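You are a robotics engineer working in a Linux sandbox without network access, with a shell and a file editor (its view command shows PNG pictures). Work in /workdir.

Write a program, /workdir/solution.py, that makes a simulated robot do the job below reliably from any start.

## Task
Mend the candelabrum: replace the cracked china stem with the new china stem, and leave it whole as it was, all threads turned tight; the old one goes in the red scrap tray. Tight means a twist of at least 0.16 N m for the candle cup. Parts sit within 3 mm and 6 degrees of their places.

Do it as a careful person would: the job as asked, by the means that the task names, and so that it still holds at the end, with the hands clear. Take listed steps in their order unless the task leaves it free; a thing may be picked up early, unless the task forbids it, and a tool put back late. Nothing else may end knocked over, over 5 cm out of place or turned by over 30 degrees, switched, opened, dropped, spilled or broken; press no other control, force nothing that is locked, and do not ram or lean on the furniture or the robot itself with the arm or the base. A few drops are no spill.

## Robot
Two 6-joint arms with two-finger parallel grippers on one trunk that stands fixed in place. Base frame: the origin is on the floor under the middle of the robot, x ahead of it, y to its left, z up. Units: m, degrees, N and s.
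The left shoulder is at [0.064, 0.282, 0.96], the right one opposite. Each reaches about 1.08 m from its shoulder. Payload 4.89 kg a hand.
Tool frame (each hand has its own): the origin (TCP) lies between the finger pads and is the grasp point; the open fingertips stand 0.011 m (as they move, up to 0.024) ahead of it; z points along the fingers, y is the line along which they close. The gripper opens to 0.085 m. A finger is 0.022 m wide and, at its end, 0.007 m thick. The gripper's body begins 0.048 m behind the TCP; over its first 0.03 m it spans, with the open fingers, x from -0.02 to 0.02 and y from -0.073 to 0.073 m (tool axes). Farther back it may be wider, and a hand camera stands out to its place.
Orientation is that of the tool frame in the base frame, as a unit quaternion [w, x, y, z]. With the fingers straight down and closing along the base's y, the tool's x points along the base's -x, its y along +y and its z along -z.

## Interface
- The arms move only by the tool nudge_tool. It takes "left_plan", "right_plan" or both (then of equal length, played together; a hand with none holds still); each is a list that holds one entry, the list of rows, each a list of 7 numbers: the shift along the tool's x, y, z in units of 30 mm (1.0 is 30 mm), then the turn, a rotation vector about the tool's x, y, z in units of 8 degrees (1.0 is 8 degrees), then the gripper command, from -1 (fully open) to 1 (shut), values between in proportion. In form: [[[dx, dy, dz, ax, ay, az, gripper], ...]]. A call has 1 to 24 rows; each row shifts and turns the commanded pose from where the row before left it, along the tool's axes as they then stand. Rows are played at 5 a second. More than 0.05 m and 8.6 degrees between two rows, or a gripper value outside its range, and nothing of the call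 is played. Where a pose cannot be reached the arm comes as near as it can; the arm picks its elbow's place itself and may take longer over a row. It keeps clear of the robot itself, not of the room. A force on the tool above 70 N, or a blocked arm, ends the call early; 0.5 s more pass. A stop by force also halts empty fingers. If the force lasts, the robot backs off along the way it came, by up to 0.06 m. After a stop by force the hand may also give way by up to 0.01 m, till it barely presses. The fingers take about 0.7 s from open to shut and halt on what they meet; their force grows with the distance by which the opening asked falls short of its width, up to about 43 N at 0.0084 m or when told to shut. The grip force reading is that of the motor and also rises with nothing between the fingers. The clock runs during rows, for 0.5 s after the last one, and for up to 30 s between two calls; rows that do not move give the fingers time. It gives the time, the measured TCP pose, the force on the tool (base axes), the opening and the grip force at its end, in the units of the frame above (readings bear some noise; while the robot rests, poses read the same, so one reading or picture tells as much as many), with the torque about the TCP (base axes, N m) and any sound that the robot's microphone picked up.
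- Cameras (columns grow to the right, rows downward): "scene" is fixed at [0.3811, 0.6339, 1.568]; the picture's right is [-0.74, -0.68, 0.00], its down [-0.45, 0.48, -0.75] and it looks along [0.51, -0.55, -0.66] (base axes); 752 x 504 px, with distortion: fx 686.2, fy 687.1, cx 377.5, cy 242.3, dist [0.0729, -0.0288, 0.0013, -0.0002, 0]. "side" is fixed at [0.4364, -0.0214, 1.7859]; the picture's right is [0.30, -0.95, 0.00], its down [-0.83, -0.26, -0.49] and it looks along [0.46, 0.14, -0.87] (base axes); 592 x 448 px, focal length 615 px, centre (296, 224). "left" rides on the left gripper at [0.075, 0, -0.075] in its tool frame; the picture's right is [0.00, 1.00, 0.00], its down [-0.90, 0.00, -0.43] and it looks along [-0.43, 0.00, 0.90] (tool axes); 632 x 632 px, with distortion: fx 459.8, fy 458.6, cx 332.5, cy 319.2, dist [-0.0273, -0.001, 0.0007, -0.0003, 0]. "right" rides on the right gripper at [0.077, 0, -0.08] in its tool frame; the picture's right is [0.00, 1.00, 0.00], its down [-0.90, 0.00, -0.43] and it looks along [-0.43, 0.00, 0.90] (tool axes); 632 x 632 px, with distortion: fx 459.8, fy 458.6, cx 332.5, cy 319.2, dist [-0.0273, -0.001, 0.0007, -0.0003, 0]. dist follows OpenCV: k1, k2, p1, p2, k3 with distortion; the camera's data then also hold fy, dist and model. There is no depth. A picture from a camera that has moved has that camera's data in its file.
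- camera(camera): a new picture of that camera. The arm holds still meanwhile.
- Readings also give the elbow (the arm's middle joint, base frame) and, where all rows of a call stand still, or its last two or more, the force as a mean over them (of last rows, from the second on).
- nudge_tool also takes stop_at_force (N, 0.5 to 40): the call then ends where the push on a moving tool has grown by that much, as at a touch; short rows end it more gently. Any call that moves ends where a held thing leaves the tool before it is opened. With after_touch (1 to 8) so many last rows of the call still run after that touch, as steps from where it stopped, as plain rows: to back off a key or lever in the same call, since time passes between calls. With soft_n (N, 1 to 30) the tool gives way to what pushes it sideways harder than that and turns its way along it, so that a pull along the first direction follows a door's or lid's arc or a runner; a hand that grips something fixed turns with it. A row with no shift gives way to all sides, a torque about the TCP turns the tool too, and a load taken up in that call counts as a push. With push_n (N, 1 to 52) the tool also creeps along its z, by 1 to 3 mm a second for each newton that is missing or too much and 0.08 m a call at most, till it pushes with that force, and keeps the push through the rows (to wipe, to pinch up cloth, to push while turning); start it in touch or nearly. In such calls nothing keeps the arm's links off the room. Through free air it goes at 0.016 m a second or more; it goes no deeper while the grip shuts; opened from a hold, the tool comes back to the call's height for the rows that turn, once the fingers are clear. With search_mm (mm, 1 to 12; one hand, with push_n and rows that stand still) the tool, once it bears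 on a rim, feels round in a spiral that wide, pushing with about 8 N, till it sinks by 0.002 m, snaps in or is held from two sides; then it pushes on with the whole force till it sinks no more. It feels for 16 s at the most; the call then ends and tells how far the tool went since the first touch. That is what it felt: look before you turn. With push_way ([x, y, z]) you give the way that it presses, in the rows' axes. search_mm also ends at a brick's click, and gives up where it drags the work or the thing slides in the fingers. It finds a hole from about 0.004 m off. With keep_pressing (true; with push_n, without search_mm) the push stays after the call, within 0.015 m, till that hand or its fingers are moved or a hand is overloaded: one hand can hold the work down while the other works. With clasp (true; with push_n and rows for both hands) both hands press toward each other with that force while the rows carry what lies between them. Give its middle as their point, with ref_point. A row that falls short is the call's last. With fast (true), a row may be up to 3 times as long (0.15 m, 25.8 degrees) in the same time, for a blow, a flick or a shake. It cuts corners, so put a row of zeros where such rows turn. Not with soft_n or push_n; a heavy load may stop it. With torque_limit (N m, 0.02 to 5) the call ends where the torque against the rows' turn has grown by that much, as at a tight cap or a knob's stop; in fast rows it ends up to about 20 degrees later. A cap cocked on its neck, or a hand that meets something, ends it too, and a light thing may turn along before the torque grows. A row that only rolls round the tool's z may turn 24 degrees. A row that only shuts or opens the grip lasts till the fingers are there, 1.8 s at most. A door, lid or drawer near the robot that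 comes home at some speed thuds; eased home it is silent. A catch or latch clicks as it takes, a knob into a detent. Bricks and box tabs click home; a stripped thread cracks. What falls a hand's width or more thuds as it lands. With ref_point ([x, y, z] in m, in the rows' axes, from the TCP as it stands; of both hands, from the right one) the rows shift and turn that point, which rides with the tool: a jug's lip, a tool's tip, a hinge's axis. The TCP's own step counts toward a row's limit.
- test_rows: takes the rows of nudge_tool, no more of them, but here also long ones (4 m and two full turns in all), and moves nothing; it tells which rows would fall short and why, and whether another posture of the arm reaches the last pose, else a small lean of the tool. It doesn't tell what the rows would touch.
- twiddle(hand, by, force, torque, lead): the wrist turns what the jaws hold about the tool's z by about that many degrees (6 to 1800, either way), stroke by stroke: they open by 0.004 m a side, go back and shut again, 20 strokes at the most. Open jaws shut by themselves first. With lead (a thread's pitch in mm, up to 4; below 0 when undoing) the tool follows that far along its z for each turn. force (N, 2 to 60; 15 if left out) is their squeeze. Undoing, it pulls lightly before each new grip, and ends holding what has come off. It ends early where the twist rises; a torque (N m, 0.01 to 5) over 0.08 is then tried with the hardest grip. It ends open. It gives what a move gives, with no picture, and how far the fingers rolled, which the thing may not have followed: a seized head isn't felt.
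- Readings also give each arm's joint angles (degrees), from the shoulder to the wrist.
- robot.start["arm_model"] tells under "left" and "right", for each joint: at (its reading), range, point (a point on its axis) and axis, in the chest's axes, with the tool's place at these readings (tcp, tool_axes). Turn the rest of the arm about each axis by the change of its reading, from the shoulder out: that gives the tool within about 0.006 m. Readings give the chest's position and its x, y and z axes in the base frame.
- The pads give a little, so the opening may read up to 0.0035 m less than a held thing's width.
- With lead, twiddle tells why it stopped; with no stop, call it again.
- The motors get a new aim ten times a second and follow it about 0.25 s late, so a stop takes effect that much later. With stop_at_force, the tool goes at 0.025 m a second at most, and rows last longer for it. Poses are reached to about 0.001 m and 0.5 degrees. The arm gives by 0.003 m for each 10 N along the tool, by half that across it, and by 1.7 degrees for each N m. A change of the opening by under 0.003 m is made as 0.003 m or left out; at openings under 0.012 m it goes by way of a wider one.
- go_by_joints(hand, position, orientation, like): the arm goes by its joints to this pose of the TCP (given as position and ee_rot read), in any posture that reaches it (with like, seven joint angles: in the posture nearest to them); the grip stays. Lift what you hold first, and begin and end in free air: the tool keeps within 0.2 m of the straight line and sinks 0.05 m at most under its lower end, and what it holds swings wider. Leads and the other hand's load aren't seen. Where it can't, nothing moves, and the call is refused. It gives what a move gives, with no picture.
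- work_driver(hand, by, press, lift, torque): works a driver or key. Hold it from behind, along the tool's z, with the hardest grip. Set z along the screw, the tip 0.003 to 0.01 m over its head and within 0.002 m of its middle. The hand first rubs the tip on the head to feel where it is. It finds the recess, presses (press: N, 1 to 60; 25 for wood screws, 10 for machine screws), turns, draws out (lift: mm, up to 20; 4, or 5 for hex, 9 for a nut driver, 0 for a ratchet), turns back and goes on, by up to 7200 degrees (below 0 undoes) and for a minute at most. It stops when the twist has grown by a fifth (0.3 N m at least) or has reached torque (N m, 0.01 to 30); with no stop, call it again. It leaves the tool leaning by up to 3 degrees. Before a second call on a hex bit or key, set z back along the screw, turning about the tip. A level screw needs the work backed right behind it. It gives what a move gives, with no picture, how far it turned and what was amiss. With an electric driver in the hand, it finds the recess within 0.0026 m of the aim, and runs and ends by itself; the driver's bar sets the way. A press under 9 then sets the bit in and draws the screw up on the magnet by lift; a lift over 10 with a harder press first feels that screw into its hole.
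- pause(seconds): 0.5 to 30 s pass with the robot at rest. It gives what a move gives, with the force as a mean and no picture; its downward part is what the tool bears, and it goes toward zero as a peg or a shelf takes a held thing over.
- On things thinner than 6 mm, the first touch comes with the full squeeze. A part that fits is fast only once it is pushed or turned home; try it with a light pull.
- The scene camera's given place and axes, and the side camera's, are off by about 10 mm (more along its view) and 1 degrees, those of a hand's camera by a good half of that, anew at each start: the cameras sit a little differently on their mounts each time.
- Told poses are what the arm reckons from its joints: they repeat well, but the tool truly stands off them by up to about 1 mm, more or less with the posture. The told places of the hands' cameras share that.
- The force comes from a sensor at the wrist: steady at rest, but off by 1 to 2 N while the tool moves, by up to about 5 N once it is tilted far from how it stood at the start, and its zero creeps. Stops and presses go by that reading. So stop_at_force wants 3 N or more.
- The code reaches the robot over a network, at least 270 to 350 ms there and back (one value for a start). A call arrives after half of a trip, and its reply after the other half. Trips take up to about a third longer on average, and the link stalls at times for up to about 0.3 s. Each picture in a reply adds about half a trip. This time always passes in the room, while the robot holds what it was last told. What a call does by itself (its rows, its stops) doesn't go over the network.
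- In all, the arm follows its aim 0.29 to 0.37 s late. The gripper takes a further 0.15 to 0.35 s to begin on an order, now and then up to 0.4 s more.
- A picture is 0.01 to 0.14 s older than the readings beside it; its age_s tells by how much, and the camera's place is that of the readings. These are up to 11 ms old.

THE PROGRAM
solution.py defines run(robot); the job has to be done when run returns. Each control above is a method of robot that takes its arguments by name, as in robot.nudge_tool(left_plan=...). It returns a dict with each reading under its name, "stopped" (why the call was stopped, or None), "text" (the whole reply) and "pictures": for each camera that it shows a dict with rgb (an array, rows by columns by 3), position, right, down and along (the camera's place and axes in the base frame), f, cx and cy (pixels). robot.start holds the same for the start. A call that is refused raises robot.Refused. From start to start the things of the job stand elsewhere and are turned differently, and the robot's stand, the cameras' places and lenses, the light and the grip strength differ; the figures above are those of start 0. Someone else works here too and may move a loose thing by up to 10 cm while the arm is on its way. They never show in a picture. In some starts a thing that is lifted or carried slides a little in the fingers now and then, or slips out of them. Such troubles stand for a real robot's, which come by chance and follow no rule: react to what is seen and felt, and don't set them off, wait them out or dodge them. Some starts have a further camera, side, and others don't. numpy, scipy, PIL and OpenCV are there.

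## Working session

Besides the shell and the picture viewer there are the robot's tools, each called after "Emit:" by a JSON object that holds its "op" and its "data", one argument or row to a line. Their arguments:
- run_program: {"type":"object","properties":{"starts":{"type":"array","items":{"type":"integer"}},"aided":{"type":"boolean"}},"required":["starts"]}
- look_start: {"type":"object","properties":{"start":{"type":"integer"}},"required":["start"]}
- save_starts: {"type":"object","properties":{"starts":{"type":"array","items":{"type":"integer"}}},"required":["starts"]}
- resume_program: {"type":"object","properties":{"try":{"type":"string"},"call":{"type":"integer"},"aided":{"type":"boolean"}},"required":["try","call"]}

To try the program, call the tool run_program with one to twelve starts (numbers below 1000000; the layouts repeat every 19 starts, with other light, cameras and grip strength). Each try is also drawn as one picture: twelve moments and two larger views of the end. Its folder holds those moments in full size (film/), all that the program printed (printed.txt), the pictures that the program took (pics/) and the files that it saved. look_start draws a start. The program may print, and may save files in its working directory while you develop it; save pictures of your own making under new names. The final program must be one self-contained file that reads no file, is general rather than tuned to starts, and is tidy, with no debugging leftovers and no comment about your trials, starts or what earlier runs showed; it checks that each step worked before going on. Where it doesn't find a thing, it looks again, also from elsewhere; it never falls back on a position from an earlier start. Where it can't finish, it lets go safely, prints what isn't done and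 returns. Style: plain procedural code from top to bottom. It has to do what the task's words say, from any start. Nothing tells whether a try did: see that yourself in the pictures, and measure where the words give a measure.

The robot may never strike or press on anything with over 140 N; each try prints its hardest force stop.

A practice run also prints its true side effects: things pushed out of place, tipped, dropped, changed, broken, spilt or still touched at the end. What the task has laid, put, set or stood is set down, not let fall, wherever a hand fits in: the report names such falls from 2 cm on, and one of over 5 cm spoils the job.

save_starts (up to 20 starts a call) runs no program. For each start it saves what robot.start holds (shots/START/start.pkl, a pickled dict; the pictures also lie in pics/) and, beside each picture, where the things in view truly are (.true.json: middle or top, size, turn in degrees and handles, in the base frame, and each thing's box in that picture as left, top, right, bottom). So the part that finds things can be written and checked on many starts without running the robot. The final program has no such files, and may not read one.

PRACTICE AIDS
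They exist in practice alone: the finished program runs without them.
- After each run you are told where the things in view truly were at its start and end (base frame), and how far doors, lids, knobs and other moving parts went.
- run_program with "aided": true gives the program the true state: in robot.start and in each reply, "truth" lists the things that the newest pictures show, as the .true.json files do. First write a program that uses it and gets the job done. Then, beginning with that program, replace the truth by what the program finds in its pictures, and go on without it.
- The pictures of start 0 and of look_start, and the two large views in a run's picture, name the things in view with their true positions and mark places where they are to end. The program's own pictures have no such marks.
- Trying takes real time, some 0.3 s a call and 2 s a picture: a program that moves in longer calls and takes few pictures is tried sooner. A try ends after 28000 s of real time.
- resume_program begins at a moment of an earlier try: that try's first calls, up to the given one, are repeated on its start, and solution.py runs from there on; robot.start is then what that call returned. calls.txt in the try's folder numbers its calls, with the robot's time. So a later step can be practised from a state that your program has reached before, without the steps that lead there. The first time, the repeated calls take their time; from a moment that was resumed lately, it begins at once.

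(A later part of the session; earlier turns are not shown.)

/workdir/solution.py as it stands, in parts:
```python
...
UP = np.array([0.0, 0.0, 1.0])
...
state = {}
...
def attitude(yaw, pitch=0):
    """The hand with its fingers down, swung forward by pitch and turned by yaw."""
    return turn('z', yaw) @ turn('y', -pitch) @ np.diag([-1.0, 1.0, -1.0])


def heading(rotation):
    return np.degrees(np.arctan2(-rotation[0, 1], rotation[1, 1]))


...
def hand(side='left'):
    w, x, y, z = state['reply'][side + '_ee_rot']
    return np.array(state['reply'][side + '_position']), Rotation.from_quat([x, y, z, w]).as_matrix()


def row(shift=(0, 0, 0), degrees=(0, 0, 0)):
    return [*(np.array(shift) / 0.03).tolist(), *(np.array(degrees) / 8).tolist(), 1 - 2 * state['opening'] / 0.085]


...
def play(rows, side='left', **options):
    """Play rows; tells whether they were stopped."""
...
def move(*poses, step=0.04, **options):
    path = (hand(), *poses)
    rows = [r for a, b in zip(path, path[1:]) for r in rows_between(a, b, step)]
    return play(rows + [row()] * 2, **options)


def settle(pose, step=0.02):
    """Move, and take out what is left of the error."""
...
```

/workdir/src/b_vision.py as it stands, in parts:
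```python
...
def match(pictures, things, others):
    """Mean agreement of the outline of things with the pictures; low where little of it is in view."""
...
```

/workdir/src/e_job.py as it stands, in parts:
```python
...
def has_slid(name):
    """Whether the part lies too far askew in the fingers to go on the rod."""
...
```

Emit:
{"op": "resume_program", "data": {
  "try": "015_start31",
  "call": 179,
  "aided": true
}}

```text
start 31: the program ran to its end; ended at 737 s after 115 calls; force stops 0; side effects: cb stem is still touched; picture: runs/017_start31/film.png
truly, at the start (base frame, m): marble foot middle [0.877, 0.117, 0.859], turned -101.0 degrees; new china stem middle [0.763, 0.114, 0.809], turned -52.0 degrees; brass collar middle [0.877, 0.117, 0.891], turned -101.0 degrees; brass arm piece middle [0.877, 0.117, 0.927], turned -101.0 degrees; drip pan middle [0.877, 0.117, 0.93], turned -101.0 degrees; candle cup middle [0.877, 0.117, 0.958], turned -101.0 degrees; cracked china stem middle [0.877, 0.117, 0.843], turned -101.0 degrees; red scrap tray top [0.831, -0.108, 0.773], turned 62.0 degrees
truly, at the end (base frame, m): marble foot middle [0.876, 0.117, 0.859], turned -100.0 degrees; new china stem middle [0.877, 0.117, 0.979], turned -44.0 degrees; brass collar middle [0.869, 0.321, 0.777], turned -101.0 degrees; brass arm piece middle [0.823, 0.445, 0.798], turned -180.0 degrees; drip pan middle [0.748, 0.327, 0.776], turned 180.0 degrees; candle cup middle [0.81, 0.326, 0.79], turned 35.0 degrees; cracked china stem middle [0.832, -0.11, 0.813], turned -114.0 degrees; red scrap tray top [0.831, -0.108, 0.773], turned 62.0 degrees; blue felt board middle [0.825, 0.1, 0.773], turned -90.0 degrees; candelabrum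 leaflet middle [1.03, -0.07, 0.905], turned -90.0 degrees; red scrap tray middle [0.831, -0.108, 0.782], turned 62.0 degrees; lot card middle [1.14, 0.02, 0.76], turned -90.0 degrees; ticket press lever middle [1.247, 0.11, 0.934], turned to -0.0 degrees (shut 0.0, open 45.0); price dial middle [1.256, 0.18, 0.842], turned to -100.0 degrees (shut -100.0, open 100.0); rubber stamp middle [1.16, 0.35, 0.797], turned -90.0 degrees
truly, parts that move: ticket press lever turns from 0 (shut) to 45 (open) degrees: -0 at the start, -0 to -0 on the way, -0 at the end; price dial turns from -100 (shut) to 100 (open) degrees: -100 at the start, -100 to -100 on the way, -100 at the end
off (0, 0) tilt (0, 0)
   0.005 {} d98.1 F[-1.4, -0.2, -0.3] M[-0.13, 0.1, -0.05]  [-0.4  0.9] [0.1 0.1 0. ]
   0.0015 {} d98.5 F[4.5, -1.3, 1.3] M[-0.12, 0.04, -0.06]  [-1.7  0.1] [-0.1 -0.2 -0. ]
   0.004 {'soft_n': 1} d15.5 F[0.1, 1.1, -0.8] M[-0.08, 0.0, -0.08] STOP [-0.5 -0.5] [ 0.  -0.7 -0.3]
   0.004 {'soft_n': 2} d98.4 F[0.3, 0.5, -1.0] M[-0.03, 0.03, -0.02]  [-0.3  0.3] [-0.1  0.1  0.1]
off (1, 0) tilt (0, 0)
   0.005 {} d96.2 F[-2.3, 3.2, 2.2] M[-0.01, 0.14, -0.05]  [-0.7  0.3] [-0.2 -0.  -0.1]
   0.0015 {} d96.8 F[5.5, 0.4, 1.7] M[0.01, 0.11, -0.01]  [-2.6  0.4] [-0.1 -0.1 -0.2]
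   0.004 {'soft_n': 1} d16.2 F[-0.1, 0.7, -0.5] M[-0.01, 0.1, -0.04] STOP [-0.3  0.1] [ 0.1 -0.2 -0.1]
   0.004 {'soft_n': 2} d97.6 F[-2.7, 1.9, 1.0] M[0.01, 0.04, 0.0]  [-0.8  0.2] [-0.   0.2  0.3]
off (-1.3, 0) tilt (0, 0)
   0.005 {} d16.9 F[3.4, -0.8, -1.1] M[-0.11, -0.15, -0.05] STOP [ 0.8 -0.3] [ 0.4 -0.   0. ]
   0.0015 {} d16.8 F[3.1, -0.2, -2.5] M[-0.09, -0.06, -0.07] STOP [-0.5 -0.1] [-0.  -0.4  0. ]
   0.004 {'soft_n': 1} d97.8 F[1.6, 0.6, -1.0] M[0.01, 0.03, -0.03]  [0.8 0.1] [-0.3  0.5 -0. ]
   0.004 {'soft_n': 2} d98.3 F[1.0, -0.2, -1.3] M[0.01, 0.05, 0.01]  [0.6 0.5] [-0.   0.1 -0.4]
off (0, 1) tilt (0, 0)
   0.005 {} d98.1 F[1.0, -0.4, -1.3] M[-0.01, 0.1, -0.01]  [-0.3  0.1] [-0.  -0.2  0.1]
   0.0015 {} d102.2 F[0.7, 0.4, -1.5] M[-0.02, 0.06, -0.03]  [-0.4 -0.1] [-0.1  0.1 -0.3]
   0.004 {'soft_n': 1} d16.7 F[0.9, 0.5, -1.4] M[-0.04, 0.04, -0.07] STOP [0.1 0.1] [-0.  -0.2 -0.2]
   0.004 {'soft_n': 2} d98.6 F[0.9, 0.3, -1.5] M[-0.03, 0.07, -0.03]  [-0.1 -0.2] [-0.   0.6 -0.2]
off (0, 0) tilt (1, 0)
   0.005 {} d97.2 F[2.0, 3.5, 1.5] M[-0.17, -0.03, -0.02]  [-0.9  0.9] [-0.  -0.2  0. ]
   0.0015 {} d96.9 F[3.9, -1.7, 0.7] M[-0.25, -0.05, -0.04]  [-1.9  1.3] [-0.6 -0.   0. ]
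   0.004 {'soft_n': 1} d93.1 F[0.1, 2.8, -2.7] M[-0.01, 0.07, -0.02] STOP [-0.5  0.8] [-0.8 -0.2  0.1]
   0.004 {'soft_n': 2} d98.7 F[0.5, 0.4, -1.4] M[-0.07, 0.0, -0.01]  [-0.6  1.2] [-0.1 -0.1 -0. ]
off (0, 0) tilt (0, -1)
   0.005 {} d16.4 F[1.1, 0.5, -2.0] M[-0.02, -0.05, -0.03] STOP [-0.1 -0.1] [0.  0.2 0.1]
   0.0015 {} d97.9 F[4.8, -1.2, 0.6] M[-0.04, 0.0, -0.03]  [-0.8  0.4] [-0.2 -0.1 -0. ]
   0.004 {'soft_n': 1} d100.7 F[0.8, 0.4, -2.1] M[-0.02, 0.06, -0.03]  [-0.6  0.5] [-0.4 -0.4 -0.1]
   0.004 {'soft_n': 2} d98.3 F[1.4, 0.9, -1.8] M[-0.05, 0.02, -0.06]  [-0.4 -0.1] [-0.4  0.1  0. ]
{'new china stem': 1, 'cracked china stem': 0}
```

```bash
cd /workdir && cat > sh.sh <<'E'
#!/bin/bash
awk -v a=$2 -v b=$3 '{ if (match($0,/^ *\[[0-9]+\]/)) {s=substr($0,RSTART,RLENGTH); gsub(/[^0-9]/,"",s); c=s+0}; if (c>=a && c<=b) print }' runs/$1/log.txt | grep -v "PICTURE\|choose_place\|has_slid.*False" | sed 's/!! stopped in row/STOP/; s/(left hand).*//; s/^ *//; s/  */ /g; s/true err/e/; s/< see_held pic = True/seen/; s/\[pic\(,pic\)*\]//; s/\[foot,[a-z ,]*\]/[stack]/; s/ t[0-9.]* / /' | cut -c1-${4:-140}
E
chmod +x sh.sh; ./sh.sh 015_start28 213 278 | grep "seen\|refit\|STOP\|>"; echo; ./sh.sh 015_start21 327 396 | grep "seen\|refit\|STOP\|>"
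```

```text
seen 0.81 [-0. 0.7 24.5] yaw 0.3 tilt 179.6 e [-0.4 -0.4 0.1] yaw 0.0 tilt 1 
> put_on_rod
seen 0.75 [-0. 0.6 24.4] yaw 0.3 tilt 179.5 e [-1.4 -0.5 -0. ] yaw -79.0 tilt 0 
< refit [stack]  0.006 = True 0.52 [696.7 261.4 769.2] yaw 0.6 tilt 0.0 e [-1.3 -0.6 0.2] yaw -80.0 tilt 0 
[220] 15r [696.1 261.6 971.8] y-79.0 p0.4 F[0.7, 0.3, -2.2] Mz0.02 w0.0289 STOP 9 
seen 0.75 [-0. 0.6 24.4] yaw 0.3 tilt 179.5 e [-1.1 -0.5 0.1] yaw -79.0 tilt 0 
< refit [stack]  0.006 = True 0.52 [696.7 261.2 769.2] yaw 0.6 tilt 0.0 e [-1.3 -0.8 0.2] yaw -80.0 tilt 0 
[229] 14r [696.6 260.8 924.2] y-79.0 p0.5 F[0.5, 0.4, -1.8] Mz0.02 w0.0289 STOP 10 
< refit [stack]  0.012 = True 0.69 [696.5 261.2 769.3] yaw 0.6 tilt 0.0 e [-1.5 -0.8 0.3] yaw -80.0 tilt 0 
< refit [arm piece]  0.001 = True 0.75 [696.5 261.2 899.4] yaw -79.3 tilt 0.0 e [-0.5 0.2 0.4] yaw -79.0 tilt 0 
> try_to fit_on drip pan
> take drip pan
< refit [drip pan]  0.012 = True 0.87 [644.9 474.7 769.3] yaw 80.4 tilt 0.0 e [-1.1 -0.3 0.3] yaw 0.0 tilt 0 
seen 0.85 [-0.8 0.7 21.7] yaw -80.4 tilt 179.5 e [-1.1 0.3 -0.5] yaw 0.0 tilt 1 
> put_on_rod
seen 0.65 [-0.8 0.7 21.7] yaw -80.4 tilt 179.4 e [-0.7 0.5 0.6] yaw -79.0 tilt 0 
< refit [stack]  0.006 = True 0.68 [696.3 260.9 769.3] yaw 0.6 tilt 0.0 e [-1.7 -1.1 0.3] yaw -80.0 tilt 0 
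[248] 16r [696.4 262.1 968.5] y-79.6 p0.6 F[1.0, 0.4, -0.8] Mz0.0 w0.0524 STOP 11 
seen 0.66 [-0.8 0.7 21.7] yaw -80.4 tilt 179.4 e [-0.6 0.2 0.5] yaw -79.0 tilt 0 
< refit [stack]  0.006 = True 0.68 [696.4 261.1 769.3] yaw 0.6 tilt 0.0 e [-1.6 -0.9 0.3] yaw -80.0 tilt 0 
[253] 15r [696. 262.3 968.9] y-79.6 p0.6 F[1.1, 0.2, 0.9] Mz0.02 w0.0524 STOP 10 
seen 0.65 [-0.8 0.7 21.7] yaw -80.4 tilt 179.4 e [-0.6 -0.3 0. ] yaw -79.0 tilt 0 
< refit [stack]  0.006 = True 0.68 [696.4 260.9 769.4] yaw 0.6 tilt 0.0 e [-1.6 -1.1 0.4] yaw -80.0 tilt 0 
[258] 15r [697. 261.7 968.3] y-79.6 p0.6 F[0.0, 0.2, -0.4] Mz0.02 w0.0524 STOP 10 
seen 0.64 [-0.8 0.7 21.7] yaw -80.4 tilt 179.4 e [-0.8 -0.3 0.5] yaw -79.0 tilt 0 
< refit [stack]  0.006 = True 0.68 [696.3 261. 769.4] yaw 0.6 tilt 0.0 e [-1.7 -1. 0.4] yaw -80.0 tilt 0 
[265] 16r [695.2 262.3 969.7] y-79.6 p0.6 F[1.6, 0.3, 0.0] Mz0.02 w0.0524 STOP 10 
seen 0.66 [-0.8 0.7 21.7] yaw -80.4 tilt 179.4 e [-1.1 0.2 0.8] yaw -79.0 tilt 0 
< refit [stack]  0.006 = True 0.68 [696.5 260.8 769.5] yaw 0.6 tilt 0.0 e [-1.5 -1.2 0.5] yaw -80.0 tilt 0 
[272] 16r [696.1 263.4 968.4] y-79.6 p0.7 F[0.9, -0.3, -0.6] Mz0.02 w0.0524 STOP 10 
seen 0.66 [-0.8 0.7 21.7] yaw -80.4 tilt 179.4 e [-1.2 -0.1 0.5] yaw -79.0 tilt 0 
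< refit [stack]  0.006 = True 0.69 [696.4 261. 769.4] yaw 0.6 tilt 0.0 e [-1.6 -1. 0.4] yaw -80.0 tilt 0 
[277] 15r [695.1 260.1 970.7] y-79.6 p0.6 F[0.4, 0.3, 0.8] Mz0.02 w0.0524 STOP 8 
> put_aside

[327] 16r [763.3 205.1 972.8] y86.4 p0.3 F[-0.1, -0.8, -2.0] Mz-0.01 w0.0289 STOP 9 
seen 0.81 [ 0.3 0.8 24.9] yaw -0.0 tilt 179.8 e [ 0.7 0.3 -0.1] yaw -94.0 tilt 0 
< refit [stack]  0.006 = True 0.54 [762.4 204.8 769.4] yaw -0.0 tilt 0.0 e [1.4 0.8 0.4] yaw -93.0 tilt 0 
[334] 15r [763.4 204.6 972.3] y86.2 p0.4 F[-0.2, -1.0, -1.3] Mz-0.02 w0.0289 STOP 10 
seen 0.81 [ 0.3 0.8 24.9] yaw -0.0 tilt 179.8 e [-0.1 0.3 0.7] yaw -94.0 tilt 0 
< refit [stack]  0.006 = True 0.54 [762.2 204.8 769.5] yaw -0.0 tilt 0.0 e [1.2 0.8 0.5] yaw -93.0 tilt 0 
[339] 16r [764.9 205.4 974. ] y86.7 p0.3 F[0.0, 0.3, -1.0] Mz-0.02 w0.0289 STOP 9 
seen 0.81 [ 0.3 0.8 24.9] yaw -0.0 tilt 179.8 e [0.8 0.5 0. ] yaw -94.0 tilt 0 
< refit [stack]  0.006 = True 0.55 [762.2 204.7 769.5] yaw -0.0 tilt 0.0 e [1.2 0.7 0.5] yaw -93.0 tilt 0 
[346] 13r [762.7 204.8 924.4] y86.2 p0.3 F[0.2, -0.3, -0.8] Mz-0.03 w0.0289 STOP 8 
< refit [stack]  0.012 = True 0.73 [762.7 204.8 769.5] yaw 0.3 tilt 0.0 e [1.7 0.8 0.5] yaw -93.0 tilt 0 
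< refit [arm piece]  0.001 = True 0.77 [762.7 204.8 899.4] yaw 86.5 tilt 0.0 e [0.7 0.8 0.4] yaw -93.0 tilt 0 
> try_to fit_on drip pan
> take drip pan
< refit [drip pan]  0.012 = True 0.79 [683.2 404.2 769.2] yaw -131.9 tilt 0.0 e [0.2 0.2 0.2] yaw 135.0 tilt 0 
seen 0.83 [ 0.2 0.8 22.3] yaw 102.0 tilt 179.3 e [ 0.3 0.7 -0. ] yaw 135.0 tilt 1 
> put_on_rod
seen 0.82 [ 0.2 0.8 22.3] yaw 102.0 tilt 179.3 e [0.1 0.4 0.7] yaw -109.0 tilt 0 
< refit [stack]  0.006 = True 0.70 [762.3 205. 769.4] yaw 0.3 tilt 0.0 e [1.3 1. 0.4] yaw -93.0 tilt 0 
[364] 15r [763.1 204.9 969.8] y86.3 p0.9 F[-0.2, -0.7, 1.2] Mz-0.02 w0.0547 STOP 10 
seen 0.82 [ 0.2 0.8 22.3] yaw 102.0 tilt 179.2 e [0.3 0.5 0.4] yaw -109.0 tilt 0 
< refit [stack]  0.006 = True 0.69 [762.5 204.9 769.4] yaw 0.3 tilt 0.0 e [1.5 0.9 0.4] yaw -93.0 tilt 0 
[370] 15r [763. 204.6 969.5] y86.3 p0.7 F[-0.9, -0.7, 1.3] Mz-0.01 w0.0547 STOP 10 
seen 0.83 [ 0.2 0.8 22.3] yaw 102.0 tilt 179.3 e [0.3 0.3 0.6] yaw -109.0 tilt 0 
< refit [stack]  0.006 = True 0.71 [762.5 204.9 769.3] yaw 0.3 tilt 0.0 e [1.5 0.9 0.3] yaw -93.0 tilt 0 
[377] 16r [763.8 204.6 970.2] y86.3 p0.6 F[-0.3, -0.1, 1.0] Mz-0.02 w0.0547 STOP 10 
seen 0.82 [ 0.2 0.8 22.2] yaw 102.0 tilt 179.2 e [ 0.9 -0. -0. ] yaw -109.0 tilt 0 
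< refit [stack]  0.006 = True 0.70 [762.6 204.7 769.3] yaw 0.3 tilt 0.0 e [0.6 0.7 0.3] yaw -93.0 tilt 0 
[386] 14r [762.5 204.5 950.6] y86.3 p0.6 F[-0.1, -0.4, 0.6] Mz-0.01 w0.0547 STOP 4 
seen 0.82 [ 0.2 0.8 22.2] yaw 102.0 tilt 179.2 e [ 0.5 0.1 -0.1] yaw -109.0 tilt 1 
[390] 15r [762.7 204.7 951.2] y86.7 p0.9 F[-1.9, -1.0, -0.9] Mz-0.01 w0.0547 STOP 4 
seen 0.82 [ 0.2 0.8 22.2] yaw 102.0 tilt 179.2 e [ 0.6 -0.2 0.2] yaw -109.0 tilt 0 
[393] 3r [762.8 204.7 954.5] y86.2 p0.9 F[-3.41, -1.03, 5.26] Mz-0.02 w0.0547 STOP 3 
seen 0.83 [ 0.2 0.8 22.3] yaw 102.0 tilt 179.2 e [ 0.2 0. -0. ] yaw -109.0 tilt 0 
```

```bash
cd /workdir && ./sh.sh 015_start28 243 248; cat > x1.py <<'E'
def run(robot):
    state.update(robot=robot, reply=robot.start, opening=0, held='drip pan')
    start = hand(); R = attitude(heading(start[1]))
    p = np.array([0.6967, 0.2618, 0.949 + 0.0217 + 0.004])
    def depth(): return round((0.9707 - hand()[0][2]) * 1e3, 1)
    def rep(): r = state['reply']; return f"d{depth()} F{r['left_force']} {'STOP' if r['stopped'] else ''} t{r['time'] - t0:.0f}"
    for off in ((0, 0), (1.2, 0), (-1.2, 0), (0, 1.2), (0, -1.2), (2, 0.5), (-1.5, -1.5), (0, 3)):
        q = p + np.r_[off, 0] / 1000
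        print('off', off)
        for k, opt in enumerate(({'soft_n': 1, 'stop_at_force': 8}, {'soft_n': 2, 'stop_at_force': 10}, {'push_n': 5, 'search_mm': 4}, {'push_n': 5, 'soft_n': 1})):
            settle((q, R)); t0 = state['reply']['time']; s = hand()[0]
            try:
                if k < 2: move((q - 0.016 * UP, R), step=0.001, **opt)
                else: play([row()] * (2 if k == 2 else 15), **opt)
            except robot.Refused as e:
                print(e)
            x = ' | '.join(l for l in state['reply']['text'].split('\n') if not l.startswith(('left', 'right', 'chest', 'time')))
            print('  ', k, rep(), ((s - p) * 1e3)[:2].round(1), ((hand()[0] - p) * 1e3)[:2].round(1), np.degrees(Rotation.from_matrix(hand()[1] @ R.T).as_rotvec()).round(1), x[:110] if k > 1 else '')
            move((hand()[0] * [1, 1, 0] + p[2] * UP, R), step=0.005)
E
cat src/[a-e]_*.py x1.py > solution.py
```

```text
seen 0.85 [-0.8 0.7 21.7] yaw -80.4 tilt 179.5 e [-1.1 0.3 -0.5] yaw 0.0 tilt 1 
< take = True 
> put_on_rod
[244] 21r [696.2 262.5 993.5] y-79.5 p0.6 F[0.15, -0.11, -0.18] Mz0.03 w0.0524 
seen 0.65 [-0.8 0.7 21.7] yaw -80.4 tilt 179.4 e [-0.7 0.5 0.6] yaw -79.0 tilt 0 
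< refit [stack]  0.006 = True 0.68 [696.3 260.9 769.3] yaw 0.6 tilt 0.0 e [-1.7 -1.1 0.3] yaw -80.0 tilt 0 
[246] 3r [695. 262.1 975.5] y-79.5 p0.7 F[0.21, 0.12, -0.15] Mz0.0 w0.0524 
[247] 3r [695.8 261.6 975. ] y-79.5 p0.7 F[0.23, 0.21, -0.32] Mz0.0 w0.0524 
[248] 16r [696.4 262.1 968.5] y-79.6 p0.6 F[1.0, 0.4, -0.8] Mz0.0 w0.0524 STOP 11 
```

Emit:
{"op": "resume_program", "data": {
  "try": "015_start28",
  "call": 247,
  "aided": true
}}

```text
start 28: the program ran to its end; ended at 927 s after 132 calls; force stops 0; side effects: cb pan is still touched; picture: runs/018_start28/film.png
truly, at the start (base frame, m): marble foot middle [0.698, 0.261, 0.859], turned -80.0 degrees; new china stem middle [0.612, 0.012, 0.809], turned -11.0 degrees; brass collar middle [0.698, 0.261, 0.891], turned -80.0 degrees; brass arm piece middle [0.698, 0.261, 0.927], turned -80.0 degrees; drip pan middle [0.698, 0.261, 0.93], turned -80.0 degrees; candle cup middle [0.698, 0.261, 0.958], turned -80.0 degrees; cracked china stem middle [0.698, 0.261, 0.843], turned -80.0 degrees; red scrap tray top [0.75, -0.085, 0.773], turned -90.0 degrees; blue felt board middle [0.725, 0.25, 0.773], turned -90.0 degrees
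truly, at the end (base frame, m): marble foot middle [0.698, 0.261, 0.859], turned -79.0 degrees; new china stem middle [0.698, 0.261, 0.843], turned 10.0 degrees; brass collar middle [0.699, 0.261, 0.891], turned -78.0 degrees; brass arm piece middle [0.699, 0.261, 0.927], turned -79.0 degrees; drip pan middle [0.697, 0.265, 0.957], turned -79.0 degrees; candle cup middle [0.708, 0.475, 0.79], turned 54.0 degrees; cracked china stem middle [0.751, -0.086, 0.813], turned -103.0 degrees; red scrap tray top [0.75, -0.085, 0.773], turned -90.0 degrees; blue felt board middle [0.725, 0.25, 0.773], turned -90.0 degrees; candelabrum leaflet middle [0.93, 0.08, 0.905], turned -90.0 degrees; red scrap tray middle [0.75, -0.085, 0.782], turned -90.0 degrees; lot card middle [1.04, 0.17, 0.76], turned -90.0 degrees
truly, parts that move: ticket press lever turns from 0 (shut) to 45 (open) degrees: -0 at the start, -0 to -0 on the way, -0 at the end; jewelry bath switch turns from 0 (shut) to 50 (open) degrees: -0 at the start, -0 to -0 on the way, -0 at the end
 it sank and 
   3 d23.1 F[0.2, 0.1, 0.1]  t4 [0.9 0.7] [0.9 0.3] [0.2 0.  0.3] 
off (-1.2, 0)
   0 d10.8 F[0.4, 0.7, -0.1]  t5 [-1.  0.] [-0.8  0.1] [-0.1 -0.2  0.3] 
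   1 d11.9 F[0.3, 1.0, -0.1]  t5 [-1.   0.1] [-0.8  0.3] [-0.1 -0.2  0.3] 
   2 d25.1 F[5.5, 2.8, 3.4]  t22 [-1.  0.] [-1.4 -0.8] [-0.  -0.4 -1. ] the left tool went since the first touch: [-0.001, -0.0005, 0.0003]
   3 d18.7 F[0.3, 0.5, 0.0]  t4 [-0.9 -0.5] [-0.7  0. ] [-0.2  0.3  0.2] 
off (0, 1.2)
   0 d12.7 F[0.1, 0.4, -0.5]  t5 [0.3 1.5] [0.1 1.1] [-0.3 -0.4  0.3] 
   1 d12.2 F[0.5, 0.7, 0.0]  t5 [0.2 1. ] [0.3 0.8] [ 0.2 -0.1  0.2] 
   2 d25.6 F[-4.5, 3.7, 4.3]  t21 [-0.6  1.1] [1.2 0. ] [-0.2  0.1 -1. ] the left tool went since the first touch: [0.0012, -0.0011, -0.0001]
   3 d20.8 F[2.0, -1.1, 0.6]  t4 [0.  1.2] [0.2 0.8] [ 0.  -0.3  0.2] 
off (0, -1.2)
   0 d12.6 F[0.6, 0.7, -0.1]  t5 [ 0.2 -0.4] [ 0.5 -0.5] [ 0.  -0.2  0.2] 
   1 d12.1 F[0.3, 0.9, -0.3]  t5 [ 0.  -1.1] [ 0.3 -0.5] [ 0.  -0.2  0.2] 
   2 d25.3 F[0.5, 1.2, 1.2] STOP t6 [-0.2 -1.5] [-0.1 -0.5] [0.2 0.  0.2] the left tool went since the first touch: [0.0, 0.0005, -0.0236] | stopped in row 2 (left hand): it sank and b
   3 d19.4 F[0.1, 1.5, -0.6]  t4 [ 0.5 -1.2] [ 0.3 -0.7] [0.2 0.  0.3] 
off (2, 0.5)
   0 d1.9 F[-1.0, 0.3, -0.3] STOP t3 [2.1 0.6] [1.2 0.2] [ 0.3  0.  -0.2] 
   1 d11.7 F[0.4, 0.9, -0.1]  t5 [2.3 0.5] [1.2 0.1] [-0.2 -0.   0.2] 
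   2 d25.4 F[0.0, 0.6, 0.2] STOP t6 [1.8 0.9] [1.4 0.3] [0.  0.6 0.2] the left tool went since the first touch: [0.0, -0.0003, -0.0237] | stopped in row 2 (left hand): it sank and 
   3 d17.0 F[0.2, 0.7, -0.3]  t4 [2.3 0.8] [1.  0.7] [-0.4 -0.3  0.2] 
off (-1.5, -1.5)
   0 d1.8 F[1.2, 2.0, 0.1] STOP t3 [-1.2 -1.7] [-0.6 -0.9] [ 0.4 -0.5  0.2] 
   1 d11.5 F[0.8, 1.4, 0.0]  t5 [-1.2 -1.1] [-0.1 -0.9] [ 0.3 -0.1  0.3] 
   2 d25.5 F[1.0, 0.4, 0.5] STOP t6 [-1.3 -1.5] [-0.1 -0.5] [-0.1  0.1 -0.2] the left tool went since the first touch: [0.0004, 0.0005, -0.0239] | stopped in row 2 (left hand): it sank an
   3 d18.3 F[0.6, 0.7, -0.6]  t4 [-1.5 -0.9] [-0.1 -0.7] [ 0.4 -0.3 -0.2] 
off (0, 3)
   0 d1.8 F[1.2, -0.4, 0.6] STOP t3 [0.  2.8] [0.1 1.4] [-0.6  0.2 -0.2] 
   1 d1.4 F[0.4, 0.0, 0.8] STOP t3 [0.8 3. ] [0.6 1.4] [-0.2 -0.4 -0.2] 
   2 d25.6 F[0.5, 0.4, 0.8] STOP t7 [0.2 2.9] [0.7 0.8] [-0.4  0.2  0.2] the left tool went since the first touch: [0.0005, -0.0014, -0.0249] | stopped in row 2 (left hand): it sank a
   3 d-0.1 F[-0.2, 0.6, 5.8]  t4 [0.3 3.2] [0.5 3.2] [-0.1 -0.1 -0.3]
```

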